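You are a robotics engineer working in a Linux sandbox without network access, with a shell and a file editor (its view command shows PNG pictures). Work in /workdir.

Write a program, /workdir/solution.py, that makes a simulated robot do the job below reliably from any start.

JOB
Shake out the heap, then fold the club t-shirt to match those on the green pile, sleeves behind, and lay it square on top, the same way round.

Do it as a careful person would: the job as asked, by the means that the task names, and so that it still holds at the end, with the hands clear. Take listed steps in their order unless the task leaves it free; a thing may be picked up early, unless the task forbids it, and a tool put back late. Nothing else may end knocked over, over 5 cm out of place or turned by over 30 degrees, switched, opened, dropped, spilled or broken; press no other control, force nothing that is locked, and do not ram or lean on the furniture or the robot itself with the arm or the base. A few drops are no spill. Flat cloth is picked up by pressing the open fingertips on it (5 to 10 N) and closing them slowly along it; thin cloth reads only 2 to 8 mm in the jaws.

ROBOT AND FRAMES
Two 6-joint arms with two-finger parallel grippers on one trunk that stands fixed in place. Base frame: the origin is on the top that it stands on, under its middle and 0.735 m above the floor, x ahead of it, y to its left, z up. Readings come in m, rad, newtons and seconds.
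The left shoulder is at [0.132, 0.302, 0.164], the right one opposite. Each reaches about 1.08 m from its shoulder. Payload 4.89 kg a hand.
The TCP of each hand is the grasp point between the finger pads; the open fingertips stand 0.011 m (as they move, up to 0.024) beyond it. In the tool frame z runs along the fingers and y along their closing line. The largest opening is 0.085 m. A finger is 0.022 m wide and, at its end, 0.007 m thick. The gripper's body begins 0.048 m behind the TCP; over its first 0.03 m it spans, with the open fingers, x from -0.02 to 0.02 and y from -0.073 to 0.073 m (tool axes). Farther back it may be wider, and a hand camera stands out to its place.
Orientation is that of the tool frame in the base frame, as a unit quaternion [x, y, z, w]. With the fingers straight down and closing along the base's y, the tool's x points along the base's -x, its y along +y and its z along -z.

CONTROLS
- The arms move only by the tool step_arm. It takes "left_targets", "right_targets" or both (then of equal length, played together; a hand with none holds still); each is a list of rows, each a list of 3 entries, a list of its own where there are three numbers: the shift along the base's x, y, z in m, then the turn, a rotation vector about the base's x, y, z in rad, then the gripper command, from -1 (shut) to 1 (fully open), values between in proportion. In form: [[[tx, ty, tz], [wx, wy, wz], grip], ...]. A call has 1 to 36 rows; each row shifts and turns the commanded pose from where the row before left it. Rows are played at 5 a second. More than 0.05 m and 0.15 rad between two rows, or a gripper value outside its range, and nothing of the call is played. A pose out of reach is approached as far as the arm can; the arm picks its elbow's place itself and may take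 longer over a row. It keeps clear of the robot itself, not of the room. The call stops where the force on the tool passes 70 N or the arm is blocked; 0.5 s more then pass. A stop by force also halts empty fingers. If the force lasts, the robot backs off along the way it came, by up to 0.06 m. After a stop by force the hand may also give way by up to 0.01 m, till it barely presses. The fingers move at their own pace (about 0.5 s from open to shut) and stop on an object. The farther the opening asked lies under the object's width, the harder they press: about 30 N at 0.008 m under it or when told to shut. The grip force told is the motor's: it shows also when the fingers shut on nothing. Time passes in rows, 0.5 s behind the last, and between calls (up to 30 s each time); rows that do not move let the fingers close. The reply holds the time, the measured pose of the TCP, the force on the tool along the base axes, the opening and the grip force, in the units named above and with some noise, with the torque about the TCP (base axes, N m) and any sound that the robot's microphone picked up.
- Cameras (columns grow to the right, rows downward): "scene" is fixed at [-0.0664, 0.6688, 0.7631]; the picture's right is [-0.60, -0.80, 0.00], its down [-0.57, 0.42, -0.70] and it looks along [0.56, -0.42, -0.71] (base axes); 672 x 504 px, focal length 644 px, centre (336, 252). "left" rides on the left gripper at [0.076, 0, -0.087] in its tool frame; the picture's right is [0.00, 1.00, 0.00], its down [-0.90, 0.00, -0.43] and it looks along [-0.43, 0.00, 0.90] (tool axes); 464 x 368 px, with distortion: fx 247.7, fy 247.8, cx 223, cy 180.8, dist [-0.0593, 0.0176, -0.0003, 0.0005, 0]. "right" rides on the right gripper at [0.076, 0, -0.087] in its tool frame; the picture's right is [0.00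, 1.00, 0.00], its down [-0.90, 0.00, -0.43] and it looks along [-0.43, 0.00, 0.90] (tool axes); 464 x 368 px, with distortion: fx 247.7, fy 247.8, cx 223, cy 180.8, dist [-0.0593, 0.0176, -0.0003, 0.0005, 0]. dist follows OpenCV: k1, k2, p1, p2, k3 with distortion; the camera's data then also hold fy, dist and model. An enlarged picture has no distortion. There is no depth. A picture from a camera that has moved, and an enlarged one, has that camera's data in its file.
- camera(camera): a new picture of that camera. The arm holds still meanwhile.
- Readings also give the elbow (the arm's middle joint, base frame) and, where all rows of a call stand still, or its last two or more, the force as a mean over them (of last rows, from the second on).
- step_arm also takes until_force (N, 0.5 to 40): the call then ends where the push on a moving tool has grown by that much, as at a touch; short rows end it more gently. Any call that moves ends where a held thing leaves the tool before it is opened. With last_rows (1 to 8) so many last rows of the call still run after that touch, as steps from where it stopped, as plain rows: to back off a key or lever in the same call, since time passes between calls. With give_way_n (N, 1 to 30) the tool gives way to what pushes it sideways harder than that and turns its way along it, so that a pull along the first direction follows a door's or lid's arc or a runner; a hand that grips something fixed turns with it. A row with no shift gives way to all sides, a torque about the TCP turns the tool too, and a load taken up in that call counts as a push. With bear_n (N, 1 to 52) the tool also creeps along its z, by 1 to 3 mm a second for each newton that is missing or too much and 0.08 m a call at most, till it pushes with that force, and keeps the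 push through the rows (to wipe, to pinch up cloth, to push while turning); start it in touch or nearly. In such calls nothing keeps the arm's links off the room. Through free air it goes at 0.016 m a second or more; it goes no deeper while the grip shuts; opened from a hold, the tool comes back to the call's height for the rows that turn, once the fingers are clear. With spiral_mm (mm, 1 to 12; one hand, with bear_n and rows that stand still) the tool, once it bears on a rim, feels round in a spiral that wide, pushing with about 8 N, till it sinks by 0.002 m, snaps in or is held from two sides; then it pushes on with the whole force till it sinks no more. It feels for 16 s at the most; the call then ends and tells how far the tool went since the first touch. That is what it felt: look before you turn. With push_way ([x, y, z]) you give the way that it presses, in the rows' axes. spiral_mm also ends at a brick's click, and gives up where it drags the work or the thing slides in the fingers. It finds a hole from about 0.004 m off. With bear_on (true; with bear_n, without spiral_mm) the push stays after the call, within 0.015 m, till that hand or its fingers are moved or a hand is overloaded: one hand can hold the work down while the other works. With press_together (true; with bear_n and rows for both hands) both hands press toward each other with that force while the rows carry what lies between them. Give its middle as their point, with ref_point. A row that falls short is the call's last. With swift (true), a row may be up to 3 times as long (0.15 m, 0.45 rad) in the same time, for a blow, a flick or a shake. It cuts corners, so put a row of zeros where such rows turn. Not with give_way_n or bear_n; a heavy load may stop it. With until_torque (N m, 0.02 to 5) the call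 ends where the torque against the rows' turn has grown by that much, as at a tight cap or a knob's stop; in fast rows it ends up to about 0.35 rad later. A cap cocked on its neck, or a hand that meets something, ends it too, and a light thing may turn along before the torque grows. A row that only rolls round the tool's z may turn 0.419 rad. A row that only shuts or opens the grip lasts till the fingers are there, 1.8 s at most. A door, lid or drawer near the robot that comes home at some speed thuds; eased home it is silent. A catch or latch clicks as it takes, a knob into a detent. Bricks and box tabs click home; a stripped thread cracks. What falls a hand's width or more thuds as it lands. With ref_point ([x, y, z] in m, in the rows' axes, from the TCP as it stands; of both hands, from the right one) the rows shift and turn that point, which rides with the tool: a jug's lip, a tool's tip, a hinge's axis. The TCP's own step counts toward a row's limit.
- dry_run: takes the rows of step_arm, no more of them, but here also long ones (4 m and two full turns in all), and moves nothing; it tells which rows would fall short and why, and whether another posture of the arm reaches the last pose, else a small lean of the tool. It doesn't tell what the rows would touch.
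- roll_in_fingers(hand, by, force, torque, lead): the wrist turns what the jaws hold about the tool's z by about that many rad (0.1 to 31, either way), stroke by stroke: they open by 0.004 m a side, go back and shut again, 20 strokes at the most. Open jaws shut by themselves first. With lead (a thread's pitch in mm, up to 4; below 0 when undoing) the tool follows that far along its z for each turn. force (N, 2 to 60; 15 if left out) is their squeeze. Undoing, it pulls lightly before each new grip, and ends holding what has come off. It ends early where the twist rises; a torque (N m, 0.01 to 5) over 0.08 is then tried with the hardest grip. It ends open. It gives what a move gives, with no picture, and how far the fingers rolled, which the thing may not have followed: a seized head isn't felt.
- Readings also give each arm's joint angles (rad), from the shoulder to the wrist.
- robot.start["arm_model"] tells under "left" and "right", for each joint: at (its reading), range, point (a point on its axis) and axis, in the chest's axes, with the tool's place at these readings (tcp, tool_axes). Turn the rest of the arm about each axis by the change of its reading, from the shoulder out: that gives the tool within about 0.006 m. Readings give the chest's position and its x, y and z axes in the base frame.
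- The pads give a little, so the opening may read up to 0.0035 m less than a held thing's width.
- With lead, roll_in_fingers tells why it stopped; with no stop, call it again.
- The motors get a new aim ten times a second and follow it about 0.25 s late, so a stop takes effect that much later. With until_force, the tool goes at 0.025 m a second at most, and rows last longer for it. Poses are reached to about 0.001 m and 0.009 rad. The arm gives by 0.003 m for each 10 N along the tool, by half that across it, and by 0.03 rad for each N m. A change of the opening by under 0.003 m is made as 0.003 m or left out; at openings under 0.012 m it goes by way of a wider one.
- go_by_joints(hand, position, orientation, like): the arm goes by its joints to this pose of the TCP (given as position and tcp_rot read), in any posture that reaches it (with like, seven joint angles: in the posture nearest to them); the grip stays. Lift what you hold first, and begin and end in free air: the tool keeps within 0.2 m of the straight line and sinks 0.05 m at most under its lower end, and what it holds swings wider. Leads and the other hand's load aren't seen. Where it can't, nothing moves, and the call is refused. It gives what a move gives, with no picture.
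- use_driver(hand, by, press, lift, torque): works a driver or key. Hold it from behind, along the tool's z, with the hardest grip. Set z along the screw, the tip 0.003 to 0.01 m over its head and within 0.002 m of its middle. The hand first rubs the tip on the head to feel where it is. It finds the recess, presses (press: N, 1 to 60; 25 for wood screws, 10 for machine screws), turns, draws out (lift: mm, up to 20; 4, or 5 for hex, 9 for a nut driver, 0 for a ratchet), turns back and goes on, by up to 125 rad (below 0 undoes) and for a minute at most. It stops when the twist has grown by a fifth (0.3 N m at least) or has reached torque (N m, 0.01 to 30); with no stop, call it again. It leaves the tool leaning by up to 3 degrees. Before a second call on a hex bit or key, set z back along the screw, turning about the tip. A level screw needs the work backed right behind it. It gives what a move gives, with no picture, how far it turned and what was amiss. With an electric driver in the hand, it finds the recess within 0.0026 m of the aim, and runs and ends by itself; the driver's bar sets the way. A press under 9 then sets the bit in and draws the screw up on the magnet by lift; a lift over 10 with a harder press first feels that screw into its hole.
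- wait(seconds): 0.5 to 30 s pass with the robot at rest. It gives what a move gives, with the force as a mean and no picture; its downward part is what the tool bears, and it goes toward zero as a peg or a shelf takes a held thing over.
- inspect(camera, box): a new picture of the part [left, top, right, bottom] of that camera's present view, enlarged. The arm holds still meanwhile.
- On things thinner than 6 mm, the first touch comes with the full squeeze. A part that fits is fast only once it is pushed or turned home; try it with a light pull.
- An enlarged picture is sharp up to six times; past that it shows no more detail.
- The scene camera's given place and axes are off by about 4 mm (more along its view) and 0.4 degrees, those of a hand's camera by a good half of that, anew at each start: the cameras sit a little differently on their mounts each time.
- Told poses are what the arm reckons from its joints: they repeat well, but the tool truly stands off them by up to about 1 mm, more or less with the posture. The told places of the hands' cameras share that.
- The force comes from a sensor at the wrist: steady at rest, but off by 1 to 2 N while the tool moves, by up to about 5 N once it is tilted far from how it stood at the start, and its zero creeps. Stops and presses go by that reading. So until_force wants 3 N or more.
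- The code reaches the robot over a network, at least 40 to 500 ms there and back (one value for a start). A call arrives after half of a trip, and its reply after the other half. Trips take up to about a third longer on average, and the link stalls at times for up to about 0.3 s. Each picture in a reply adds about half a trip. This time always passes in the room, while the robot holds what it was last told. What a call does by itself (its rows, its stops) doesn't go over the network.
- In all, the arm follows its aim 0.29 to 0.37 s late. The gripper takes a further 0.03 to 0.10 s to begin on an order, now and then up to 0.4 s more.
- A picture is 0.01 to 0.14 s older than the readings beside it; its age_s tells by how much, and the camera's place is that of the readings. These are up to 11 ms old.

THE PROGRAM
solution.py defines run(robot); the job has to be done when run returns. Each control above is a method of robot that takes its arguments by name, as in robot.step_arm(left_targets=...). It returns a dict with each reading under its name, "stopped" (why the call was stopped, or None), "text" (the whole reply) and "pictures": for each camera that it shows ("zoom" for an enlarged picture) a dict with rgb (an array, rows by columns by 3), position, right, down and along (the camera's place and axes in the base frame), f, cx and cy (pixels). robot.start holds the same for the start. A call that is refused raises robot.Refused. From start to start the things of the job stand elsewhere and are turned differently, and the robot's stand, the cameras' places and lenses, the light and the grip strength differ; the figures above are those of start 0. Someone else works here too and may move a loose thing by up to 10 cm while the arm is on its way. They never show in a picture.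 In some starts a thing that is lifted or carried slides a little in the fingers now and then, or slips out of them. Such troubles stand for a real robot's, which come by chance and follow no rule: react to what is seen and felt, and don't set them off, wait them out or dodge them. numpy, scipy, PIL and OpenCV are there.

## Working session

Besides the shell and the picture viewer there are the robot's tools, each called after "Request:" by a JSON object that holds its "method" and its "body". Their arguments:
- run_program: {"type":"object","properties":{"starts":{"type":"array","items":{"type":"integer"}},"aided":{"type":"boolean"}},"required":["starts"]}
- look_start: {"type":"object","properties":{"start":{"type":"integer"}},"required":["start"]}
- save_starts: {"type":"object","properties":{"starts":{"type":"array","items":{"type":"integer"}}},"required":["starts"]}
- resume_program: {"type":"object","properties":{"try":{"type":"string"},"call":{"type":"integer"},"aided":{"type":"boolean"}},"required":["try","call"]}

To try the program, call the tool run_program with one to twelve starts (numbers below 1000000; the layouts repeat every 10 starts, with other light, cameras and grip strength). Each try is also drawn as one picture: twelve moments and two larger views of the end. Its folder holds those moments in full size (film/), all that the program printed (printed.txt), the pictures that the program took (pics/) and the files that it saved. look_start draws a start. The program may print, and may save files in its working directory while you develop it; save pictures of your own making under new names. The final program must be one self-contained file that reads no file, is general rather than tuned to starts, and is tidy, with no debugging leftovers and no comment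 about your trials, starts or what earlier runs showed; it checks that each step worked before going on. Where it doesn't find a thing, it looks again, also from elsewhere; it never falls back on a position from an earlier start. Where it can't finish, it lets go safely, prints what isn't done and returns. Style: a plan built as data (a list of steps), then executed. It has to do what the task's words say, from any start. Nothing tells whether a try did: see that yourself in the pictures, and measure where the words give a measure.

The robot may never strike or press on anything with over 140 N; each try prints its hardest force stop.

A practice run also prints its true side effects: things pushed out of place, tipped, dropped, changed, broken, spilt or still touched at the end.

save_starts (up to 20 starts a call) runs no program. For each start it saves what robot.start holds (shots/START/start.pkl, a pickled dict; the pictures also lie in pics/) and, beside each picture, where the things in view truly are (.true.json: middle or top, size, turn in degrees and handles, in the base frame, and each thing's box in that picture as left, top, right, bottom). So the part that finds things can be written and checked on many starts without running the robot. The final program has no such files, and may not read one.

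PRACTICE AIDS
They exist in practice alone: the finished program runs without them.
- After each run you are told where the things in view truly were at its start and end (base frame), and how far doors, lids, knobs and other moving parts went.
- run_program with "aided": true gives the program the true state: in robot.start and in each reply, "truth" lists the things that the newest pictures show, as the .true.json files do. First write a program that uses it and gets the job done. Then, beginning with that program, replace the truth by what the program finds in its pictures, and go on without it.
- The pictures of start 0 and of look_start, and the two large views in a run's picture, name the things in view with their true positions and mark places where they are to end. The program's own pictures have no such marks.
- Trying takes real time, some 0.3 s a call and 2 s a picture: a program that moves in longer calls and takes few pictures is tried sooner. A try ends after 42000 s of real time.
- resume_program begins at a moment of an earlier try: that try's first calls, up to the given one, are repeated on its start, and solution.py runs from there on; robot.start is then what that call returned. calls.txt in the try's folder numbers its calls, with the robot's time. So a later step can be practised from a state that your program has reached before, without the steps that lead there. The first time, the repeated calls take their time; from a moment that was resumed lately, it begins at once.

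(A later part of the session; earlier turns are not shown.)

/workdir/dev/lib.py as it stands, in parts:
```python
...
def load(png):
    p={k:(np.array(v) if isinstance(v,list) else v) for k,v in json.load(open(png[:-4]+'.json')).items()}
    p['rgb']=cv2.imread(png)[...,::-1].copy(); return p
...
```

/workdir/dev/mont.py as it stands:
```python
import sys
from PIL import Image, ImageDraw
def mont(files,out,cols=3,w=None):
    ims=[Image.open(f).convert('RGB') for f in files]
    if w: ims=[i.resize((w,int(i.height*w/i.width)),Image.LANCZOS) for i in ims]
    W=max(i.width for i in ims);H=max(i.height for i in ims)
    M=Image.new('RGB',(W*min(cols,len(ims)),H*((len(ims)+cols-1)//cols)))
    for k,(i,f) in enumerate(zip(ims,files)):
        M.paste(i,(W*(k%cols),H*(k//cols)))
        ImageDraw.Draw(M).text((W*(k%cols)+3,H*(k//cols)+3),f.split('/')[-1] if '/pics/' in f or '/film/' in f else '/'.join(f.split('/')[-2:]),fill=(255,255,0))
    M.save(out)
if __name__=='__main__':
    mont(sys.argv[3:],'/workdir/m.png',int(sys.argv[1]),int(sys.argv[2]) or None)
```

```bash
cd /workdir; cat dev/lib.py dev/vis.py dev/prim.py dev/tops.py dev/mock.py dev/mk.sh dev/kin.py; ls runs/014_start0 runs/014_start0/pics runs/014_start0/film; tail -40 runs/014_start0/log.txt
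```

```text
import numpy as np, time, pickle, os, cv2, json
from scipy.spatial.transform import Rotation as Rot
DOWN = Rot.from_quat([0,1,0,0])
HANDS=('left','right')
def orient(yaw=0, tilt=0, roll=0):
    """tilt>0: fingers lean back toward -x (before yaw); roll: about tool z"""
    return Rot.from_euler('z', yaw, degrees=True)*Rot.from_euler('y', tilt, degrees=True)*DOWN*Rot.from_euler('z',roll,degrees=True)
def frame(z,x):
    z=np.array(z,float); z/=np.linalg.norm(z); x=np.array(x,float); x-=z*(x@z); x/=np.linalg.norm(x)
    return Rot.from_matrix(np.c_[x,np.cross(z,x),z])
def project(pic,P):
    d=np.asarray(P,float)-pic['position']
    z=d@pic['along']; x=d@pic['right']/z; y=d@pic['down']/z
    if 'dist' in pic:
        k1,k2,p1,p2,k3=pic['dist']; r=x*x+y*y; s=1+k1*r+k2*r*r+k3*r**3
        x,y=x*s+2*p1*x*y+p2*(r+2*x*x), y*s+p1*(r+2*y*y)+2*p2*x*y
    return np.stack([pic['cx']+pic['f']*x, pic['cy']+pic.get('fy',pic['f'])*y],-1), z
def rays(pic,uv):
    uv=np.asarray(uv,float)
    x0=(uv[...,0]-pic['cx'])/pic['f']; y0=(uv[...,1]-pic['cy'])/pic.get('fy',pic['f']); x,y=x0,y0
    if 'dist' in pic:
        k1,k2,p1,p2,k3=pic['dist']
        for _ in range(8):
            r=x*x+y*y; s=1+k1*r+k2*r*r+k3*r**3
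            x,y=(x0-2*p1*x*y-p2*(r+2*x*x))/s,(y0-p1*(r+2*y*y)-2*p2*x*y)/s
    d=x[...,None]*pic['right']+y[...,None]*pic['down']+pic['along']
    return d/np.linalg.norm(d,axis=-1,keepdims=True)
def on_plane(pic,uv,z=0):
    d=rays(pic,uv); return pic['position']+d*((z-pic['position'][2])/d[...,2])[...,None]
def ortho(pic,x0=-0.3,x1=0.55,y0=-0.6,y1=0.9,res=0.002,z=0):
    X,Y=np.meshgrid(np.arange(x0,x1,res),np.arange(y0,y1,res),indexing='ij')
    uv,d=project(pic,np.stack([X,Y,np.full_like(X,z)],-1)); uv[d<0.02]=-10
    return cv2.remap(pic['rgb'],uv[...,0].astype('f4'),uv[...,1].astype('f4'),cv2.INTER_LINEAR)
def load(png):
    p={k:(np.array(v) if isinstance(v,list) else v) for k,v in json.load(open(png[:-4]+'.json')).items()}
    p['rgb']=cv2.imread(png)[...,::-1].copy(); return p
def r3(a): return np.round(np.asarray(a,float),3).tolist()
class Count:
    def __init__(s,r): s.raw=r; s.n=0; s.start=r.start
    def __getattr__(s,k):
        f=getattr(s.raw,k)
        def g(**kw):
            s.n+=1; return f(**kw)
        return g
class Bot:
    def __init__(s, robot):
        s.r=robot=Count(robot); st=robot.start
        if 'left_position' not in st: st=robot.wait(seconds=0.5)
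        s.p={};s.R={}; s.sync(st,HANDS)
        s.g={h:(1 if st[h+'_opening']>0.07 else -1) for h in HANDS}
        s.t0=time.time()
    def sync(s,r,hands):
        s.last=r; s.truth=r.get('truth')
        for h in hands:
            s.p[h]=np.array(r[h+'_position']); s.R[h]=Rot.from_quat(r[h+'_tcp_rot'])
    def say(s,tag,hands):
        r=s.last
        log(f"[c{s.r.n} {time.time()-s.t0:.0f}s {r['time_s']}] {tag}", 'STOP '+str(r['stopped'])[:90] if r['stopped'] else '', *[f"{h[0]}:{r3(r[h+'_position'])} F{r[h+'_contact_force']} o{r[h+'_opening']}".replace(', ',',').replace('0.','.') for h in hands])
    def rows(s,tag='rows',opts=None,**rows):
        kw={h+'_targets':[[list(map(float,a)),list(map(float,b)),float(np.clip(g,-1,1))] for a,b,g in v] for h,v in rows.items()}
        r=s.r.step_arm(**kw,**(opts or {})); s.sync(r,rows); 
        for h,v in rows.items(): s.g[h]=v[-1][2]
        s.say(tag,rows); return r
    def path(s,step=0.045,rstep=0.14,opts=None,tag='move',**ways):
        """ways: hand -> list of (p,R[,grip])"""
        rows={h:[] for h in ways}; cur={h:(s.p[h],s.R[h],s.g[h]) for h in ways}
        for k in range(len(next(iter(ways.values())))):
            n=1; nxt={}
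            for h,w in ways.items():
                g=w[k]; p=cur[h][0] if g[0] is None else np.array(g[0],float); R=cur[h][1] if len(g)<2 or g[1] is None else g[1]
                nxt[h]=(p,R,g[2] if len(g)>2 else cur[h][2])
                n=max(n,int(np.ceil(np.linalg.norm(p-cur[h][0])/step)),int(np.ceil((R*cur[h][1].inv()).magnitude()/rstep)))
            for h in ways:
                for i in range(n):
                    rows[h].append(((nxt[h][0]-cur[h][0])/n,(nxt[h][1]*cur[h][1].inv()).as_rotvec()/n,cur[h][2]+(nxt[h][2]-cur[h][2])*(i+1)/n))
            cur=nxt
        N=len(next(iter(rows.values())))
        for i in range(0,N,36):
            r=s.rows(tag,opts,**{h:v[i:i+36] for h,v in rows.items()})
            if r['stopped']: break
        for h in ways:
            e=np.linalg.norm(s.p[h]-cur[h][0]); a=(s.R[h]*cur[h][1].inv()).magnitude()
            if e>0.005 or a>0.05: log('   SHORT',h,round(e,3),round(a,3))
        return r
    def move(s,step=0.045,rstep=0.14,opts=None,tag='move',**goals):
        return s.path(step,rstep,opts,tag,**{h:[g] for h,g in goals.items()})
    def grip(s,n=1,opts=None,**g):
        return s.rows('grip',opts,**{h:[((0,0,0),(0,0,0),s.g[h]+(v-s.g[h])*(i+1)/n) for i in range(n)] for h,v in g.items()})
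    def pic(s,cam):
        r=s.r.camera(camera=cam); s.truth=r.get('truth'); s.tell('pic '+cam); return r['pictures'][cam]
    def zoom(s,cam,box):
        r=s.r.inspect(camera=cam,box=[int(v) for v in box]); return r['pictures']['zoom']
    def tell(s,tag=''):
        t=s.shirt()
        log('   ',tag,*([str(t.get(k)).replace(', ',',').replace('0.','.') for k in ('own_corners','neck','lies_open')] if t else []))
    def shirt(s):
        for t in s.truth or []:
            if 'club' in t['name']: return t

BASE={'left':np.array([0.06,0.42]),'right':np.array([0.06,-0.42])}
SIDE={'left':1,'right':-1}
OTHER={'left':'right','right':'left'}
def heading(h,p):
    d=np.asarray(p,float)[:2]-BASE[h]
    return np.degrees(np.arctan2(d[1],d[0])+SIDE[h]*np.arcsin(min(1,0.133/np.linalg.norm(d))))
def natural(h,p,tilt=0,roll=0):
    return orient(heading(h,p),-tilt,roll)
def cam_pose(c,yaw,pitch):
    """camera at c looking toward azimuth yaw, pitch degrees up from straight down"""
    R=orient(yaw,-(pitch-25.5)); return np.array(c,float)-R.apply([0.076,0,-0.087]),R
def ext(o):
    return 0.024-0.0572+np.sqrt(0.0572**2-(o/2-0.005)**2)
def gcmd(o): return float(np.clip(o/0.085*2-1,-1,1))
def unit(v): v=np.asarray(v,float); return v/np.linalg.norm(v)
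def tri(ps,ds):
    A=sum(np.eye(3)-np.outer(d,d) for d in ds); bb=sum((np.eye(3)-np.outer(d,d))@p for p,d in zip(ps,ds))
    x=np.linalg.solve(A,bb); return x,max(np.linalg.norm(np.cross(x-p,d)) for p,d in zip(ps,ds))
LOG=None
def log(*a):
    global LOG
    if LOG is None: LOG=open('log.txt','a')
    print(*a,file=LOG,flush=True)
def start_no():
    import re
    return int(os.environ.get('START') or re.search(r'start(\d+)',os.getcwd()).group(1))
from lib import *
from scipy import ndimage as ndi
def green(rgb):
    a=cv2.GaussianBlur(rgb.astype('f4'),(0,0),0.8); r,g,b=a[...,0],a[...,1],a[...,2]
    return ((g-r)>0.12*(g+r)+2.0)&((g-b)>0.02*(g+b))
def blobs(m,minpx=60):
    m=cv2.morphologyEx(m.astype('u1'),cv2.MORPH_OPEN,np.ones((2,2),'u1'))
    lab,n=ndi.label(cv2.morphologyEx(m,cv2.MORPH_CLOSE,np.ones((3,3),'u1')))
    out=[ndi.binary_fill_holes(lab==i+1) for i in range(n) if (lab==i+1).sum()>minpx]
    return sorted(out,key=lambda b:-b.sum())
def outline(pic,b,z=0.005):
    c=max(cv2.findContours(b.astype('u1'),cv2.RETR_EXTERNAL,cv2.CHAIN_APPROX_NONE)[0],key=len)[:,0].astype(float)
    return on_plane(pic,c,z)[:,:2]
def tips(o,rad=0.035):
    lo=o.min(0)-0.06; res=0.002
    m=np.zeros(tuple(((o.max(0)+0.06-lo)/res).astype(int)),'u1')
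    cv2.fillPoly(m,[np.round((o-lo)/res).astype('i4')[:,::-1].copy()],1)
    P=np.argwhere(m)*res+lo; c=P.mean(0); out=[]
    for p in o:
        near=P[np.linalg.norm(P-p,axis=1)<rad]
        share=len(near)*res*res/(np.pi*rad*rad); d=p-near.mean(0)
        out.append((share,np.linalg.norm(p-c),p,d/np.linalg.norm(d)))
    out.sort(key=lambda t:t[0]-2*t[1]); keep=[]
    for t in out:
        if all(np.linalg.norm(t[2]-k[2])>0.05 for k in keep): keep.append(t)
    return keep,c
if __name__=='__main__':
    ims=[]
    for s in range(12):
        p=load(f'/workdir/runs/006_start{s}/pics/002_left.png'); m=green(p['rgb'])
        bs=blobs(m); im=p['rgb'].copy(); im[m]=(im[m]*0.5+[120,0,120]).astype('u1')
        b=min(bs,key=lambda b:np.linalg.norm(outline(p,b).mean(0)-[0.3,0.45]))
        T,c=tips(outline(p,b,0.01))
        print(s,r3(c),[(round(t[0],2),round(t[1],3),r3(t[2])) for t in T[:3]],r3(T[0][3]))
        for k,t in enumerate(T[:3]):
            uv=project(p,np.r_[t[2],0.01])[0]; cv2.circle(im,tuple(uv.astype(int)),6-2*k,(255,0,0),1)
        ims.append(im)
    cv2.imwrite('/workdir/m.png',cv2.resize(np.vstack([np.hstack(ims[i:i+4]) for i in (0,4,8)])[...,::-1],None,fx=0.7,fy=0.7,interpolation=cv2.INTER_AREA))
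from vis import *
Z3=np.zeros(3); UP=np.array([0,0,1.])
W,L,SPAN,VS=0.355,0.48,0.52,0.40
def wrap(a,period=360): return (a+period/2)%period-period/2
def ang(v): return np.degrees(np.arctan2(v[1],v[0]))
def dirv(a): return np.array([np.cos(np.radians(a)),np.sin(np.radians(a))])
def leaning(h,p,yaw,lean=(0,0)):
    """yawed vertical tool whose wrist leans by the vector lean (degrees); leans off its own base when near"""
    d=np.asarray(p,float)[:2]-BASE[h]; r=np.linalg.norm(d); lean=np.array(lean,float); d=d/r
    need=(0.25-r)*260-lean@d
    if need>0: lean=lean+need*d
    return Rot.from_rotvec(np.radians([-lean[1],lean[0],0]))*orient(yaw)
def jaw_yaw(h,p,close_deg,prefer=None):
    n=heading(h,p) if prefer is None else prefer
    return n+wrap(close_deg-90-n,180)
def pinch(b,force=7,n=5,shift=None,z=0.003,**op):
    b.move(step=0.04,tag='down',**{h:([*b.p[h][:2],ext(o)+z+0.003],) for h,o in op.items()})
    sh=shift or {}
    b.rows('press',dict(bear_n=force),**{h:[(Z3,Z3,gcmd(o))]*3+[(np.r_[sh.get(h,(0,0)),0]/n,Z3,gcmd(o*(1-(i+1)/n))) for i in range(n)] for h,o in op.items()})
HOLD=np.array([0.35,0.24,0.80])
def hang_pose(h):
    p=HOLD*[1,SIDE[h],1]; return p,natural(h,p,38)
def view_pose(h,z=0.36):
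    q=HOLD*[1,-SIDE[h],0]+[0,0,z]; R=orient(heading(h,q)-18*SIDE[h],-70)
    return q-0.2*R.apply(UP),R
def shake(b,hands,amp=(0,0,-0.12),n=2,k=1,rest=1):
    a=np.array(amp,float)
    b.rows('shake',dict(swift=True),**{h:([(a,Z3,-1)]*k+[(Z3,Z3,-1)]*rest+[(-a,Z3,-1)]*k+[(Z3,Z3,-1)]*rest)*n for h in hands})
def lowest(pic,top):
    m=green(pic['rgb']); v,u=np.mgrid[:m.shape[0],:m.shape[1]]
    d=rays(pic,np.stack([u,v],-1)); c=pic['position']; n=unit(np.r_[(top-c)[:2],0])
    P=c+d*(((top-c)@n)/np.maximum(d@n,1e-3))[...,None]
    off=np.linalg.norm((P-top)[...,:2],axis=-1)
    bs=blobs(m&(off<0.15)&(P[...,2]>0.0))
    if not bs: return None
    bl=max(bs,key=lambda k:(k&(off<0.08)).sum())
    z=np.where(bl,P[...,2],9); sel=z<z.min()+0.008
    q=P[sel].mean(0); q[2]=z.min(); return q,c,unit(q-c)
def take_lowest(b,h,tilt=70,up=0.016):
    top=b.p[OTHER[h]]
    a=lowest(b.pic(h),top); q=a[0]
    R=natural(h,q,tilt); zt=R.apply(UP); b.move(**{h:(q-0.12*zt-[0,0,0.02],R,1)})
    c=lowest(b.pic(h),top); x,e=tri([a[1],c[1]],[a[2],c[2]]); log('    tip',r3(a[0]),r3(c[0]),r3(x),round(e,4))
    x=c[1]+c[2]*((x-c[1])@c[2])
    if e>0.004 or np.linalg.norm((x-top)[:2])>0.1: log('    doubtful tip')
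    g=x+[0,0,up]
    b.path(step=0.035,tag='take',**{h:[(g-0.06*zt,R),(g+0.002*zt,R),(None,None,-1),(None,None,-1),(None,None,-1)]})
    b.tell('taken'); return np.linalg.norm(g-top)
def top_pose(h):
    return cam_pose([0.40,0.17*SIDE[h],0.5],0,-9)
def top_pics(b,tag,zoom=False):
    b.move(tag='top',**{h:(*top_pose(h),1) for h in HANDS})
    P=[b.pic(h) for h in HANDS]
    pickle.dump((P,b.shirt()),open(f'top_{b.r.n:03d}_{tag}.pkl','wb'))
    return P
def two(w,x=0.33,z=0.58,tilt=10,y=0):
    return {h:(np.array([x,y+SIDE[h]*w/2,z]),orient(-90*SIDE[h],-tilt)) for h in HANDS}
def ways(*poses): return {h:[s[h] for s in poses] for h in poses[0]}
def let_go(b,away,o=0.03):
    b.path(tag='letgo',**{h:[(None,None,gcmd(o)),(None,None),(b.p[h]+np.r_[0.012*a,0.015],),(b.p[h]+np.r_[0.025*a,0.05],),(b.p[h]+np.r_[0.025*a,0.14],)] for h,a in away.items()})
import sys,glob,pickle; sys.path.insert(0,'/workdir/dev')
from lib import *
def comp(P,x0=-0.15,x1=0.53,y0=-0.42,y1=0.42,res=0.002):
    out=[]
    for p in P:
        p=dict(p); rgb=p['rgb'].copy(); v,u=np.mgrid[:368,:464]
        fing=(v>214)&((u<140)|(u>300))|(v>335); rgb[fing]=0; p['rgb']=rgb; out.append(ortho(p,x0,x1,y0,y1,res,0.003))
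    n=out[0].shape[1]; left=np.arange(n)[None,:]>n/2; ok=[cv2.erode((o.max(2)>0).astype('u1'),np.ones((3,3),'u1'))>0 for o in out]
    use0=ok[0]&(left|~ok[1]); return np.where(use0[...,None],out[0],out[1])
if __name__=='__main__':
    res=float(sys.argv[1]); cols=int(sys.argv[2]); ims=[]
    for f in sys.argv[3:]:
        P,t=pickle.load(open(f,'rb')); im=comp(P,res=res)[...,::-1].copy()
        im=np.clip(im*(150/np.median(im[...,1][im[...,1]>0])),0,255).astype('u1')
        for i,c in enumerate((t['own_corners']+[t['neck']]) if t else []):
            u=(int((c[1]+.42)/res),int((c[0]+.15)/res)); cv2.circle(im,u,2,(0,0,255),-1); cv2.putText(im,str(i),u,0,0.4,(0,255,255))
        cv2.putText(im,f.split('/')[-2]+' '+f.split('/')[-1][4:-4],(3,12),0,0.45,(255,0,0)); ims.append(im)
    while len(ims)%cols: ims.append(ims[0]*0)
    cv2.imwrite('/workdir/m.png',np.vstack([np.hstack(ims[i:i+cols]) for i in range(0,len(ims),cols)]))
import sys,os,pickle,numpy as np,cv2
sys.path.insert(0,'/workdir/dev')
from lib import *
from kin import *
class Mock:
    class Refused(Exception): pass
    def __init__(s,n):
        s.n=n; s.start=pickle.load(open(f'/workdir/shots/{n%10}/start.pkl','rb')); st=s.start
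        s.q={h:np.array(st[h+'_joint angles']) for h in HANDS}; s.o={h:0.085 for h in HANDS}; s.t=0; s.npic=0; s.hang=0.47
    def reply(s):
        r={'stopped':None,'text':'chest axes','time_s':round(s.t,1),'pictures':{}}
        for h in HANDS:
            P,Q,pts,_=fk(h,s.q[h]); r.update({h+'_position':P.tolist(),h+'_tcp_rot':Rot.from_matrix(Q).as_quat().tolist(),h+'_contact_force':[0,0,0],h+'_opening':round(s.o[h],4),h+'_finger_force':0,h+'_joint angles':s.q[h].tolist()})
        H=[h for h in HANDS if s.o[h]<0.02]
        top=max([np.array(r[h+'_position']) for h in H],key=lambda p:p[2]) if H else np.array([0.3,0,0.7]); s.top=top
        if getattr(s,'fake',None) is not None: r['truth']=[{'name':'green club t-shirt','own_corners':s.fake,'neck':s.fake[0],'lies_open':0}]
        else: r['truth']=[{'name':'green club t-shirt','own_corners':[r3(top),r3(top+[0.08,0.05,-0.33]),r3(top+[-0.05,0,-0.4]),r3(top+[0,0,-s.hang])],'neck':r3(top),'lies_open':0}]
        return r
    def step_arm(s,left_targets=None,right_targets=None,**o):
        k=3 if o.get('swift') else 1
        T={h:v for h,v in (('left',left_targets),('right',right_targets)) if v}
        assert len({len(v) for v in T.values()})==1
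        cur={h:(lambda r:[r[0],Rot.from_matrix(r[1])])(fk(h,s.q[h])) for h in T}; worst={h:[0,0] for h in T}; near={}
        rows=next(iter(T.values())); assert 1<=len(rows)<=36
        for i in range(len(rows)):
            for h in T:
                t,w,g=T[h][i]
                assert np.linalg.norm(t)<=0.05*k+1e-9 and -1<=g<=1,(t,g)
                assert np.linalg.norm(w)<=0.15*k+1e-9 or (np.linalg.norm(w)<=0.419 and np.linalg.norm(t)==0),w
                cur[h]=[cur[h][0]+t,Rot.from_rotvec(w)*cur[h][1]]; q,e=ik(h,*cur[h],s.q[h]); worst[h]=[max(worst[h][0],e),max(worst[h][1],np.abs(q-s.q[h]).max())]; s.q[h]=q; s.o[h]=max(0.004,(g+1)/2*0.085)
            for n,v in clearances(s.q,s.o).items():
                if v<(0.005 if 'window' in n else 0.012 if 'table' in n else 0.025): near[n]=min(near.get(n,1),round(float(v),3))
        for h in T:
            if worst[h][0]>0.003 or worst[h][1]>0.4*k: log('   MOCK',h,'err %.3f jump %.2f'%tuple(worst[h]))
        if near: log('   MOCK near',near)
        s.t+=0.2*len(rows)+0.8; return s.reply()
    def wait(s,seconds): s.t+=seconds+0.3; return s.reply()
    def camera(s,camera):
        s.t+=0.4; r=s.reply(); s.npic+=1
        if s.npic==1: p=load(f'/workdir/runs/006_start{s.n}/pics/002_left.png')
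        else:
            p=dict(s.start['pictures'][camera]); p['rgb']=np.full_like(p['rgb'],120)
            if camera!='scene':
                P,Q,_,_=fk(camera,s.q[camera]); p.update(position=P+Q@[0.076,0,-0.087],right=Q@[0,1,0],down=Q@[-0.9025,0,-0.4305],along=Q@[-0.4305,0,0.9025])
                for z in np.arange(0,s.hang,0.004):
                    uv,d=project(p,s.top-[0,0,z])
                    if d>0.05 and np.abs(uv).max()<900: cv2.circle(p['rgb'],tuple(int(v) for v in uv),int(min(z,s.hang-z)*0.3*248/d)+1,(25,70,45),-1)
        r['pictures']={camera:p}; return r
    def inspect(s,camera,box):
        r=s.camera(camera); r['pictures']={'zoom':r['pictures'][camera]}; return r
if __name__=='__main__':
    import importlib.util
    n=int(sys.argv[1]); os.environ['START']=str(n); os.makedirs('/tmp/mock',exist_ok=True); os.chdir('/tmp/mock')
    if os.path.exists('log.txt'): os.remove('log.txt')
    sp=importlib.util.spec_from_file_location('solution','/workdir/solution.py'); m=importlib.util.module_from_spec(sp); sp.loader.exec_module(m)
    m.run(Mock(n))
#!/bin/bash
for n in "$@"; do echo == $n; python3 /workdir/dev/mock.py $n 2>&1 | tail -5; grep -A1 MOCK /tmp/mock/log.txt | grep -v '^    pic' | grep -v '^--' | sed 's/F\[0, 0, 0\]//g; s/ff0//g; s/0s real, //' | cut -c1-260;  done
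import numpy as np, pickle
from scipy.spatial.transform import Rotation as Rot
M=pickle.load(open('/workdir/shots/0/start.pkl','rb'))['arm_model']
CH=np.array([0,0,0.164])
IDX=[0,1,3,4,5,6]
def fk(h,q):
    m=M[h]; R=np.eye(3); t=np.zeros(3); pts=[];axs=[]
    for i in IDX:
        p=np.array(m['point'][i])+CH; a=np.array(m['axis'][i]); a=a/np.linalg.norm(a)
        pts.append(R@p+t); axs.append(R@a)
        Q=Rot.from_rotvec(a*(q[i]-m['at'][i])).as_matrix()
        t=t+R@(p-Q@p); R=R@Q
    return R@(np.array(m['tcp'])+CH)+t, R@np.array(m['tool_axes']).T, np.array(pts), np.array(axs)
def ik(h,p,R,q0=None,it=60):
    q=np.array(M[h]['at'] if q0 is None else q0,float); Rm=R.as_matrix()
    rg=np.array(M[h]['range'])
    for _ in range(it):
        P,Q,pts,axs=fk(h,q)
        e=np.r_[p-P,0.3*Rot.from_matrix(Rm@Q.T).as_rotvec()]
        if np.linalg.norm(e)<1e-4: break
        J=np.r_[np.cross(axs,P-pts).T,0.3*axs.T]
        d=J.T@np.linalg.solve(J@J.T+1e-4*np.eye(6),e); d*=min(1,0.3/np.abs(d).max())
        q[IDX]+=d; q=np.clip(q,rg[:,0],rg[:,1])
    return q,np.linalg.norm(e)
def follow(h,poses,q0=None,verbose=True):
    q=np.array(M[h]['at'] if q0 is None else q0,float); P,Q,_,_=fk(h,q); Q=Rot.from_matrix(Q)
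    for p,R in poses:
        p=np.array(p,float); w=(R*Q.inv()).as_rotvec(); n=int(max(np.linalg.norm(p-P)/0.045,np.linalg.norm(w)/0.14))+1; worst=0;jump=0
        for i in range(1,n+1):
            q2,e=ik(h,P+(p-P)*i/n,Rot.from_rotvec(w*i/n)*Q,q); worst=max(worst,e); jump=max(jump,np.abs(q2-q).max()); q=q2
        P,Q=p,R
        if verbose:
            pts=fk(h,q)[2]
            print(h,np.round(p,2),'q',np.round(q[IDX],2),'err %.3f/%.3f jump %.2f'%(e,worst,jump),'elbow',np.round(pts[2],2),'w1',np.round(pts[3],2),'w2',np.round(pts[5],2))
    return q
def capsules(h,q,o=0.085):
    P,Q,pts,axs=fk(h,q); off=(pts[1]-pts[0])/np.linalg.norm(pts[1]-pts[0]); x,y,z=Q.T; C=P-0.242*z
    return {'base':(pts[0]*[1,1,0],pts[0]+[0,0,0.02],0.068),'shoulder':(pts[0],pts[0]+0.15*off,0.065),'upper':(pts[1],pts[2]+0.131*off,0.055),'elbow':(pts[2],pts[2]+0.152*off,0.064),
      'fore':(pts[2],pts[3],0.045),'w1':(pts[3]-0.015*off,pts[4],0.045),'w2':(pts[4]+0.2*(pts[4]-C),C,0.045),'hand':(C-0.02*z,P-0.10*z,0.044),
      'knuckle':(P-0.055*z-(0.03+o*0.3)*y,P-0.055*z+(0.03+o*0.3)*y,0.02),'cam':(P+0.08*x-0.10*z,P+0.05*x-0.12*z,0.027),'box':(P-0.04*x-0.115*z,P-0.03*x-0.115*z,0.027)}
FIX={'mastfoot':(np.array([0,0,0.]),np.array([0,0,0.03]),0.05),'bracket':(np.array([-0.07,0,0.105]),np.array([0.055,0,0.105]),0.026),'mast':(np.array([0,0,0.12]),np.array([-0.14,0,0.8]),0.018)}
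def cdist(a,b):
    t=np.linspace(0,1,16)[:,None]; A=a[0]+(a[1]-a[0])*t; d=b[1]-b[0]
    s=np.clip((A-b[0])@d/(d@d),0,1)[:,None]; return np.linalg.norm(A-b[0]-s*d,axis=1).min()-a[2]-b[2]
def clearances(q,o):
    C={h:capsules(h,q[h],o[h]) for h in q}; out={}
    for h in C:
        for n,c in C[h].items():
            if n in('base','shoulder'): continue
            out[f'{h}.{n}-window']=min(c[0][0],c[1][0])-c[2]+0.275
            if max(c[0][2],c[1][2])>0.3: out[f'{h}.{n}-windowshelf']=np.linalg.norm(np.maximum(np.array(c[:2])[:,:2]-[-0.255,-0.56],0),axis=1).min()-c[2]-0.05
            out[f'{h}.{n}-table']=min(c[0][2],c[1][2])-c[2]+(0.012 if n=='knuckle' else 0) if min(c[0][0],c[1][0])-c[2]<0.467 else 1
            for m,f in FIX.items(): out[f'{h}.{n}-{m}']=cdist(c,f)
            if n in('hand','knuckle','cam','box','w2'):
                for m in('base','shoulder','upper')+(('fore',) if n!='w2' else ()): out[f'{h}.{n}-{m}']=cdist(c,C[h][m])
    for n,c in C['left'].items():
        for m,d in C['right'].items(): out[f'L.{n}-R.{m}']=cdist(c,d)
    return out
runs/014_start0:
calls.txt
film
film.png
log.txt
pics
pile_034.pkl
printed.txt
solution.py
top_010_near.pkl
top_017_far.pkl
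top_025_half.pkl
top_032_turned.pkl

runs/014_start0/film:
00_150s.png
01_161s.png
02_172s.png
03_184s.png
04_195s.png
05_208s.png
06_237s.png
07_252s.png
08_267s.png
09_267s.png
10_283s.png
11_296s.png

runs/014_start0/pics:
068_right.json
068_right.png
080_left.json
080_left.png
081_right.json
081_right.png
088_left.json
088_left.png
089_right.json
089_right.png
098_left.json
098_left.png
099_right.json
099_right.png
106_left.json
106_left.png
107_right.json
107_right.png
110_left.json
110_left.png
117_left.json
117_left.png
118_scene.json
118_scene.png
124_right.json
124_right.png
126_right.json
126_right.png
128_right.json
128_right.png
131_left.json
131_left.png
133_left.json
133_left.png
    borne [[.137,-.221,.007],[.214,-.213,.004],[.167,-.151,.016],[.236,-.146,.004]] [.189,-.236,.002] .29 .037
[c28 639s 243.1] slide  r:[.304,.04,.02][0,0,0] F[-1.4,-1.8,4.2] o.0804
    slid [[.412,-.033,.007],[.399,.041,.004],[.343,-.006,.016],[.331,.059,.004]] [.424,.019,.002] .28 .039
[c29 657s 244.5] move  r:[.304,.04,.118][0,0,0] F[.6,-.1,-.4] o.0788
[c30 660s 247.0] top  l:[.413,.17,.384][0,34,0] F[1.3,-.2,.5] o.084 r:[.413,-.17,.385][0,34,0] F[.8,-.6,-.4] o.0848
    pic left [[.412,-.033,.007],[.399,.042,.004],[.343,-.007,.017],[.331,.059,.005]] [.424,.019,.002] .29 .038
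    pic right [[.412,-.033,.007],[.399,.042,.004],[.343,-.007,.017],[.331,.059,.005]] [.424,.019,.002] .29 .038
box -7 [-0.174, 0.028] [0.18, 0.425] size [0.201, 0.244]
[c33 664s 251.9] move  l:[.14,.72,.301][10,25,0] F[1.5,.0,.6] o.084
    pic left [[.412,-.033,.007],[.399,.042,.004],[.343,-.007,.017],[.331,.059,.005]] [.424,.019,.002] .29 .038
[c35 667s 254.4] move  l:[.36,.5,.38][30,10,0] F[.5,-.1,.3] o.084
[c36 677s 258.6] down  r:[.31,.028,.033][83,0,-20] F[-1.8,1.8,2.1] o.05
[c37 710s 260.4] bear  r:[.31,.028,.031][83,0,-20] F[-1.8,2.0,4.3] o.05
    borne [[.412,-.033,.007],[.399,.042,.004],[.344,-.006,.014],[.33,.062,.004]] [.424,.019,.002] .29 .038
[c38 766s 264.8] edge  l:[.487,.04,.023][90,90,0] F[2.0,2.3,.0] o.0708
[c39 787s 266.8] slide  r:[.395,.034,.03][90,2,-19] F[-3.4,1.8,5.3] o.0508
    slid [[.497,-.015,-.006],[.476,.057,.004],[.429,.003,.014],[.407,.071,.004]] [.493,.037,-.01] .27 .039
    pic left [[.497,-.015,-.006],[.477,.057,.004],[.429,.003,.014],[.407,.071,.004]] [.493,.037,-.01] .27 .039
    pic scene [[.497,-.015,-.006],[.477,.057,.004],[.429,.003,.014],[.407,.071,.004]] [.493,.037,-.01] .27 .039
[c42 814s 269.4] grip  l:[.495,.041,.005][90,90,0] F[1.4,3.0,.2] o.0036
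    gripped [[.498,-.012,-.004],[.478,.058,.005],[.429,.003,.014],[.408,.071,.004]] [.493,.037,.004] .28 .038
[c43 844s 272.9] move  r:[.36,-.2,.298][30,0,0] F[.2,.2,-1.1] o.0853
[c44 891s 279.4] carry  l:[.227,.637,.308][92,0,0] F[-.4,.2,-.4] o.0036
    hung [[.271,.631,.241],[.227,.655,.291],[.208,.597,.233],[.225,.665,.209]] [.228,.634,.307] .12 .312
[c45 914s 283.2] move  r:[.428,.451,.246][128,29,-37] F[-1.2,1.3,-.3] o.0853
    pic right [[.276,.63,.244],[.227,.655,.291],[.212,.597,.232],[.232,.665,.21]] [.228,.634,.308] .1 .313
[c47 932s 285.7] drape  l:[.156,.636,.234][92,-13,1] F[.5,.0,-.4] o.0036
   SHORT left 0.248 0.296 ['left hand out of reach, approached as far as the arm can: row 6 (row 6: the arm would meet the other arm; short by 0.022 m and 0.07 rad)']
    draped [[.212,.636,.181],[.16,.653,.217],[.162,.595,.156],[.177,.668,.137]] [.157,.632,.234] .09 .239
    pic right [[.212,.636,.182],[.16,.653,.218],[.162,.595,.156],[.178,.668,.137]] [.157,.632,.234] .09 .239
[c49 948s 287.8] letgo  l:[.155,.636,.247][92,-13,1] F[.1,-.4,.7] o.0216
   SHORT left 0.107 0.0 ['left hand out of reach, approached as far as the arm can: row 4 (row 4: the arm would meet the other arm; short by 0.007 m and 0.0 rad)']
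    left [[.261,.663,.04],[.189,.632,.121],[.181,.598,.065],[.172,.652,.066]] [.203,.629,.114] .13 .134
    pic right [[.261,.664,.04],[.189,.632,.121],[.181,.598,.065],[.172,.652,.066]] [.203,.63,.114] .13 .135
[c51 956s 290.0] move  r:[.426,.286,.283][94,30,-27] F[-1.0,1.5,-.3] o.0853
   SHORT right 0.467 1.82 ['right hand out of reach, approached as far as the arm can: row 5 (row 5: the arm would meet the other arm; short by 0.007 m and 0.035 rad)']
[c52 958s 293.3] move  l:[.141,.72,.3][10,25,0] F[.5,-.2,-.1] o.0853
    pic left [[.261,.664,.04],[.189,.632,.121],[.181,.598,.065],[.172,.652,.066]] [.203,.63,.114] .13 .135
[c54 959s 295.7] move  l:[.28,.68,.16][0,55,0] F[1.7,.8,.1] o.0853
    pic left [[.261,.664,.04],[.189,.632,.121],[.181,.598,.065],[.172,.652,.066]] [.203,.63,.114] .13 .135
```

View /workdir/start0/pics/000_scene.png

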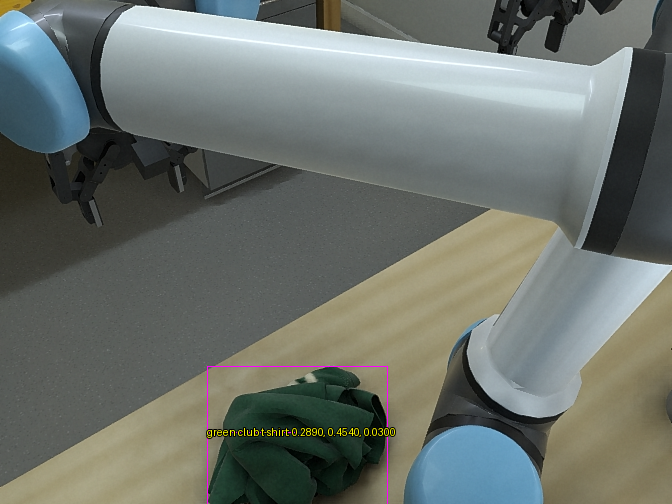

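```bash
cd /workdir; python3 dev/mont.py 3 464 runs/014_start0/pics/110_left.png runs/014_start0/pics/117_left.png runs/014_start0/pics/124_right.png runs/014_start0/pics/126_right.png runs/014_start0/pics/131_left.png runs/014_start0/pics/133_left.png; cp m.png m1.png; python3 dev/tops.py 0.002 2 runs/014_start0/top_*.pkl; python3 -c "
import pickle
p,t=pickle.load(open('runs/014_start0/pile_034.pkl','rb'))
for x in t: print(x)
"; cat runs/014_start0/printed.txt
```

```text
{'name': 'green club t-shirt', 'centre': [0.3, 0.032, 0.011], 'corners': [[0.422, 0.131, 0.005], [0.202, 0.146, 0.017], [0.187, -0.06, 0.014], [0.393, -0.08, 0.002]], 'top_z': 0.038, 'own_corners': [[0.412, -0.033, 0.007], [0.399, 0.042, 0.004], [0.343, -0.007, 0.017], [0.331, 0.059, 0.005]], 'lies_open': 0.29, 'neck': [0.424, 0.019, 0.002]}
{'name': 'folded green t-shirt', 'centre': [0.057, 0.632, 0.031], 'size': [0.215, 0.244, 0.021], 'yaw': 92.0, 'tilt': 0, 'foot_top_z': [0.021, 0.041]}
real 960 calls 55
```

View /workdir/m1.png

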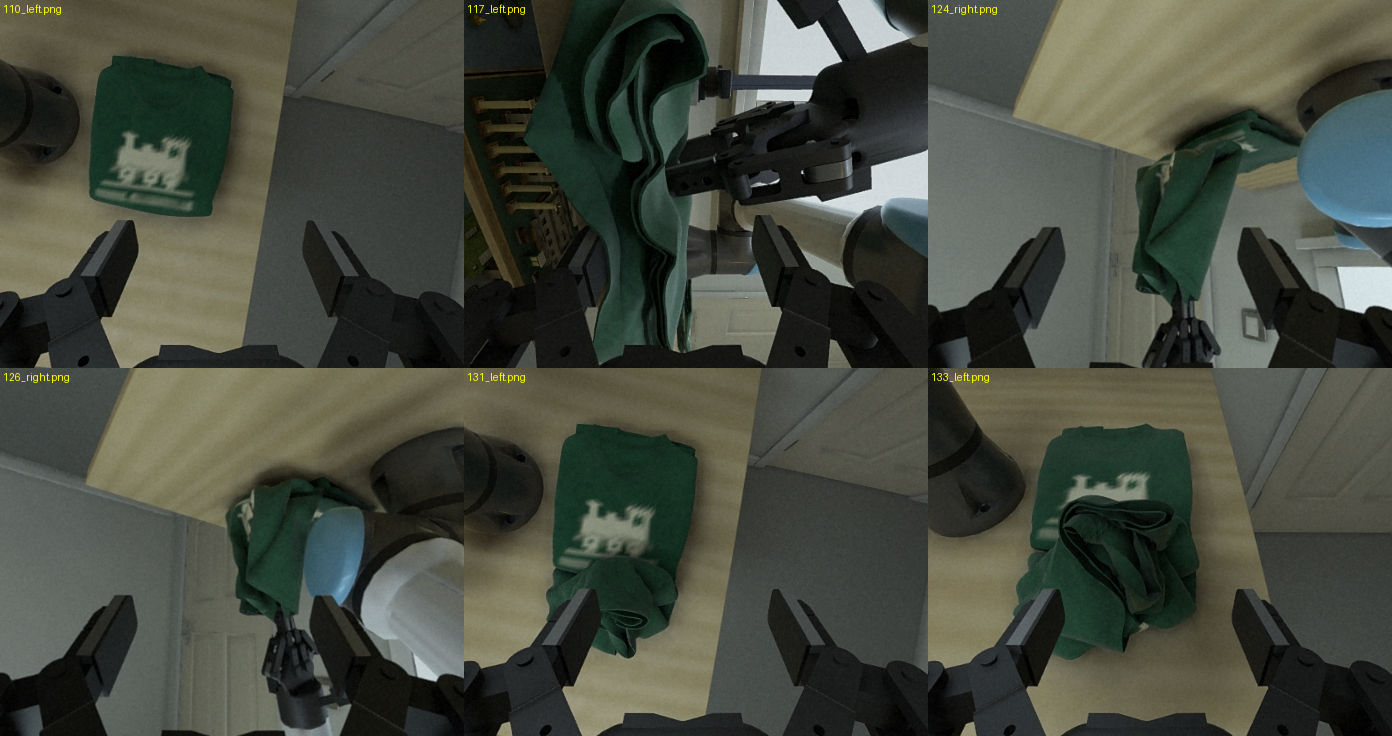

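View /workdir/m.png

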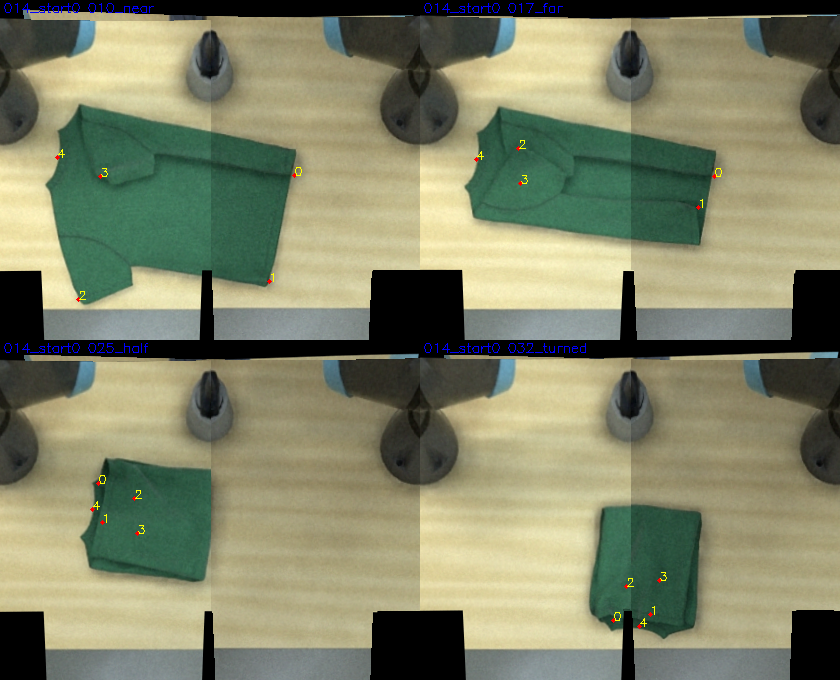

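```bash
cd /workdir; sed -n '45,110p' runs/014_start0/calls.txt | cut -c1-150; head -60 runs/014_start0/log.txt | cut -c1-200; tail -22 runs/013_start0/log.txt | cut -c1-220
```

```text
45 142.8 s step_arm
46 145.2 s step_arm
47 149.8 s step_arm
48 150.0 s camera
49 150.4 s camera
50 154.7 s step_arm
51 157.3 s step_arm
52 161.4 s step_arm
53 164.7 s step_arm
54 172.2 s step_arm
55 177.1 s step_arm
56 180.0 s step_arm
57 183.5 s step_arm
58 183.7 s camera
59 184.0 s camera
60 188.4 s step_arm
61 190.8 s step_arm
62 194.5 s step_arm
63 197.5 s step_arm
64 201.1 s step_arm
65 201.4 s camera
66 201.7 s camera
67 208.3 s step_arm
68 210.8 s step_arm
69 217.0 s step_arm
70 220.4 s step_arm
71 226.1 s step_arm
72 231.2 s step_arm
73 231.4 s camera
74 231.9 s camera
75 236.9 s step_arm
76 238.7 s step_arm
77 243.1 s step_arm
78 244.5 s step_arm
79 247.0 s step_arm
80 247.3 s camera
81 247.6 s camera
82 251.9 s step_arm
83 252.1 s camera
84 254.4 s step_arm
85 258.6 s step_arm
86 260.4 s step_arm
87 264.8 s step_arm
88 266.8 s step_arm
89 267.1 s camera
90 267.4 s camera
91 269.4 s step_arm
92 272.9 s step_arm
93 279.4 s step_arm
94 283.2 s step_arm
95 283.4 s camera
96 285.7 s step_arm
97 285.9 s camera
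98 287.8 s step_arm
99 288.0 s camera
100 290.0 s step_arm
101 293.3 s step_arm
102 293.6 s camera
103 295.7 s step_arm
104 295.9 s camera
[c1 19s 154.7] down  l:[.392,.127,.03][-94,0,0] F[.2,-.5,.0] o.0364 r:[.446,-.215,.028][86,0,0] F[.5,.4,.4] o.0496
[c2 38s 157.3] press  l:[.376,.128,.026][-94,0,0] F[2.2,-.3,8.1] o.0032 r:[.422,-.214,.026][86,0,0] F[1.7,.2,7.4] o.0036
    pinched [[.378,.145,.01],[.107,.165,.019],[-.03,-.211,.008],[.424,-.214,.002]] [.192,-.303,.002] .92 .022
[c3 76s 161.4] move  l:[.328,.196,.577][-90,0,10] F[-.2,-1.8,-.6] o.0032 r:[.329,-.197,.577][90,0,-10] F[-.7,1.4,-1.1] o.0036
    up [[.329,.21,.558],[.379,.207,.248],[.294,-.054,.077],[.33,-.193,.553]] [.334,-.202,.298] .11 .573
[c4 104s 164.7] shake  l:[.329,.196,.577][-90,0,10] F[.6,-1.5,-.5] o.0032 r:[.33,-.196,.576][90,0,-10] F[-.2,1.2,-.5] o.0036
[c5 172s 172.2] lay  l:[.118,.166,.034][-99,0,0] F[.1,-.8,1.3] o.0032 r:[-.046,-.175,.032][81,-8,1] F[.4,1.1,.0] o.0036
    laid [[.122,.182,.017],[.414,.118,.012],[.448,-.262,.001],[-.041,-.176,.009]] [.165,-.305,.002] .95 .029
[c6 224s 177.1] fold  l:[.201,.15,.039][-99,30,-5] F[.7,.5,.7] o.0028 r:[.2,-.218,.038][81,29,-5] F[-.1,-.7,.7] o.0036
    fold [[.196,.168,.024],[.414,.118,.012],[.448,-.262,.001],[.189,-.216,.016]] [.165,-.305,.002] .77 .031
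[c7 240s 180.0] letgo  l:[.254,.141,.169][-99,30,-5] F[.9,.1,.3] o.04 r:[.253,-.228,.169][81,30,-5] F[-.2,-1.1,-.5] o.0405
[c8 242s 183.5] top  l:[.413,.169,.385][0,35,0] F[.9,-.2,.9] o.0853 r:[.412,-.171,.385][0,34,0] F[.5,-1.3,.0] o.0853
    pic left [[.201,.168,.017],[.414,.118,.012],[.448,-.262,.001],[.202,-.219,.008]] [.165,-.305,.002] .77 .026
    pic right [[.201,.168,.017],[.414,.118,.012],[.448,-.262,.001],[.202,-.219,.008]] [.165,-.305,.002] .77 .026
frame [0.243, 0.142] -97.98715022011753
[c11 248s 188.4] down  l:[.402,.106,.031][-98,0,0] F[-.3,-.7,.9] o.0356 r:[.434,-.26,.029][82,1,0] F[-.3,.0,.4] o.0428
[c12 270s 190.8] press  l:[.386,.109,.026][-98,0,0] F[1.7,-1.0,5.2] o.0036 r:[.414,-.258,.026][82,0,0] F[2.4,-.3,5.7] o.0036
    pinched [[.205,.168,.017],[.388,.123,.009],[.415,-.26,.002],[.207,-.22,.009]] [.17,-.307,.002] .74 .026
[c13 316s 194.5] fold  l:[.298,.119,.039][-98,0,0] F[-.4,-.9,.1] o.0036 r:[.182,-.23,.04][82,4,5] F[.8,.0,.8] o.0036
    fold [[.203,.169,.017],[.3,.134,.021],[.182,-.234,.016],[.214,-.218,.006]] [.169,-.307,.002] .54 .038
[c14 338s 197.5] sweep  l:[.248,.127,.15][-98,0,0] F[.4,-.4,.3] o.0405 r:[.133,-.223,.149][82,12,15] F[1.8,-1.3,-.3] o.04
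[c15 341s 201.1] top  l:[.413,.17,.385][0,34,0] F[.9,-.2,1.3] o.0848 r:[.415,-.17,.385][0,35,0] F[.0,-.6,-.1] o.0848
    pic left [[.203,.169,.017],[.264,.137,.016],[.146,-.222,.02],[.217,-.218,.005]] [.169,-.307,.002] .55 .027
    pic right [[.203,.169,.017],[.264,.137,.016],[.146,-.222,.02],[.217,-.218,.005]] [.169,-.307,.002] .55 .027
box -101 [-0.33, -0.119] [-0.198, 0.264] size [0.211, 0.462]
strip [0.249, 0.153] -99.1957813459166
[c18 351s 208.3] down  l:[.324,.129,.031][-189,22,-4] F[.6,.2,.8] o.042 r:[.177,.155,.034][171,-5,1] F[.6,.6,.0] o.0392
[c19 379s 210.8] press  l:[.321,.11,.029][-189,22,-3] F[.3,1.3,7.6] o.008 r:[.175,.136,.029][171,-5,1] F[.7,2.3,6.9] o.0076
    pinched [[.198,.139,.037],[.27,.128,.026],[.148,-.218,.021],[.217,-.215,.005]] [.169,-.305,.002] .53 .037
[c20 463s 217.0] half  l:[.272,-.195,.043][-189,22,-4] F[.6,.3,1.5] o.0071 r:[.123,-.172,.043][171,-5,1] F[-.6,.3,1.2] o.0041
    half [[.142,-.18,.051],[.218,-.208,.028],[.165,-.152,.016],[.236,-.146,.004]] [.189,-.236,.002] .29 .051
[c21 507s 220.4] sweep  l:[.264,-.245,.153][-189,22,-4] F[.2,.6,.5] o.0396 r:[.115,-.222,.153][171,8,23] F[2.2,-1.1,-.6] o.04
[c22 513s 226.1] top  l:[.412,.171,.386][0,34,0] F[.6,-.2,1.0] o.084
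[c23 518s 231.2] top  l:[.415,.171,.386][0,34,0] F[.4,.2,.9] o.084 r:[.414,-.169,.386][0,34,0] F[.7,-1.1,-.5] o.0848
    pic left [[.136,-.222,.007],[.215,-.214,.004],[.166,-.151,.017],[.236,-.146,.004]] [.189,-.236,.002] .29 .037
    pic right [[.136,-.222,.007],[.215,-.214,.004],[.166,-.151,.017],[.236,-.146,.004]] [.189,-.236,.002] .29 .037
box -97 [-0.331, -0.116] [-0.026, 0.213] size [0.215, 0.239]
[c26 538s 236.9] down  r:[.211,-.118,.026][-96,0,0] F[.4,.1,.7] o.0788
[c27 568s 238.7] bear  r:[.211,-.118,.022][-96,0,0] F[.0,.3,3.2] o.0792
    borne [[.137,-.221,.007],[.214,-.213,.004],[.167,-.151,.016],[.236,-.146,.004]] [.189,-.236,.002] .29 .037
[c28 639s 243.1] slide  r:[.304,.04,.02][0,0,0] F[-1.4,-1.8,4.2] o.0804
    slid [[.412,-.033,.007],[.399,.041,.004],[.343,-.006,.016],[.331,.059,.004]] [.424,.019,.002] .28 .039
[c29 657s 244.5] move  r:[.304,.04,.118][0,0,0] F[.6,-.1,-.4] o.0788
[c30 660s 247.0] top  l:[.413,.17,.384][0,34,0] F[1.3,-.2,.5] o.084 r:[.413,-.17,.385][0,34,0] F[.8,-.6,-.4] o.0848
    pic left [[.412,-.033,.007],[.399,.042,.004],[.343,-.007,.017],[.331,.059,.005]] [.424,.019,.002] .29 .038
    pic right [[.412,-.033,.007],[.399,.042,.004],[.343,-.007,.017],[.331,.059,.005]] [.424,.019,.002] .29 .038
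box -7 [-0.174, 0.028] [0.18, 0.425] size [0.201, 0.244]
[c33 664s 251.9] move  l:[.14,.72,.301][10,25,0] F[1.5,.0,.6] o.084
    pic left [[.412,-.033,.007],[.399,.042,.004],[.343,-.007,.017],[.331,.059,.005]] [.424,.019,.002] .29 .038
[c35 667s 254.4] move  l:[.36,.5,.38][30,10,0] F[.5,-.1,.3] o.084
[c36 677s 258.6] down  r:[.31,.028,.033][83,0,-20] F[-1.8,1.8,2.1] o.05
[c37 710s 260.4] bear  r:[.31,.028,.031][83,0,-20] F[-1.8,2.0,4.3] o.05
    borne [[.412,-.033,.007],[.399,.042,.004],[.344,-.006,.014],[.33,.062,.004]] [.424,.019,.002] .29 .038
[c38 766s 264.8] edge  l:[.487,.04,.023][90,90,0] F[2.0,2.3,.0] o.0708
[c39 787s 266.8] slide  r:[.395,.034,.03][90,2,-19] F[-3.4,1.8,5.3] o.0508
    slid [[.497,-.015,-.006],[.476,.057,.004],[.429,.003,.014],[.407,.071,.004]] [.493,.037,-.01] .27 .039
    pic left [[.497,-.015,-.006],[.477,.057,.004],[.429,.003,.014],[.407,.071,.004]] [.493,.037,-.01] .27 .039
    pic scene [[.497,-.015,-.006],[.477,.057,.004],[.429,.003,.014],[.407,.071,.004]] [.493,.037,-.01] .27 .039
[c42 814s 269.4] grip  l:[.495,.041,.005][90,90,0] F[1.4,3.0,.2] o.0036
    gripped [[.498,-.012,-.004],[.478,.058,.005],[.429,.003,.014],[.408,.071,.004]] [.493,.037,.004] .28 .038
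    slid [[.437,-.016,.015],[.429,.064,.005],[.366,.057,.021],[.358,.038,.007]] [.443,.04,.002] .29 .039
    pic left [[.437,-.016,.015],[.429,.064,.005],[.366,.057,.021],[.358,.038,.007]] [.443,.04,.002] .29 .039
    pic scene [[.437,-.016,.015],[.429,.064,.005],[.366,.057,.021],[.358,.038,.007]] [.443,.04,.002] .29 .039
[c42 566s 265.6] grip  l:[.487,.03,.023][90,90,0] F[1.6,1.6,-.1] o.0528
   SHORT left 0.02 0.005 
    gripped [[.437,-.016,.015],[.429,.064,.005],[.366,.057,.021],[.358,.038,.007]] [.443,.04,.002] .29 .039
[c43 568s 268.3] move  r:[.359,-.2,.3][30,0,0] F[.0,.3,-.3] o.0848
[c44 573s 274.7] carry  l:[.227,.637,.304][92,0,0] F[.0,-.7,.2] o.0
    hung [[.437,-.016,.015],[.429,.064,.005],[.366,.057,.021],[.358,.038,.007]] [.443,.04,.002] .29 .039
[c45 577s 278.6] move  r:[.428,.451,.244][128,28,-36] F[-1.1,1.3,-.3] o.0848
    pic right [[.437,-.016,.015],[.429,.064,.005],[.366,.057,.021],[.358,.038,.007]] [.443,.04,.002] .29 .039
[c47 581s 282.9] drape  l:[-.037,.629,.079][92,-30,-1] F[-1.3,-.2,.5] o.0
    draped [[.437,-.016,.015],[.429,.064,.005],[.366,.057,.021],[.358,.038,.007]] [.443,.04,.002] .29 .039
    pic right [[.437,-.016,.015],[.429,.064,.005],[.366,.057,.021],[.358,.038,.007]] [.443,.04,.002] .29 .039
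[c49 584s 286.0] letgo  l:[-.068,.628,.194][92,-30,-1] F[-.4,.4,-1.0] o.022
    left [[.437,-.016,.015],[.429,.064,.005],[.366,.057,.021],[.358,.038,.007]] [.443,.04,.002] .29 .039
    pic right [[.437,-.016,.015],[.429,.064,.005],[.366,.057,.021],[.358,.038,.007]] [.443,.04,.002] .29 .039
[c51 587s 290.9] move  r:[.414,-.17,.385][0,34,0] F[1.3,-.6,-.1] o.0848
[c52 590s 294.3] move  l:[.14,.72,.3][10,25,0] F[.4,.1,.3] o.0853
    pic left [[.437,-.016,.015],[.429,.064,.005],[.366,.057,.021],[.358,.038,.007]] [.443,.04,.002] .29 .039
[c54 592s 296.8] move  l:[.28,.68,.16][0,55,0] F[.9,.6,.3] o.0853
    pic left [[.437,-.016,.015],[.429,.064,.005],[.366,.057,.021],[.358,.038,.007]] [.443,.04,.002] .29 .039
```

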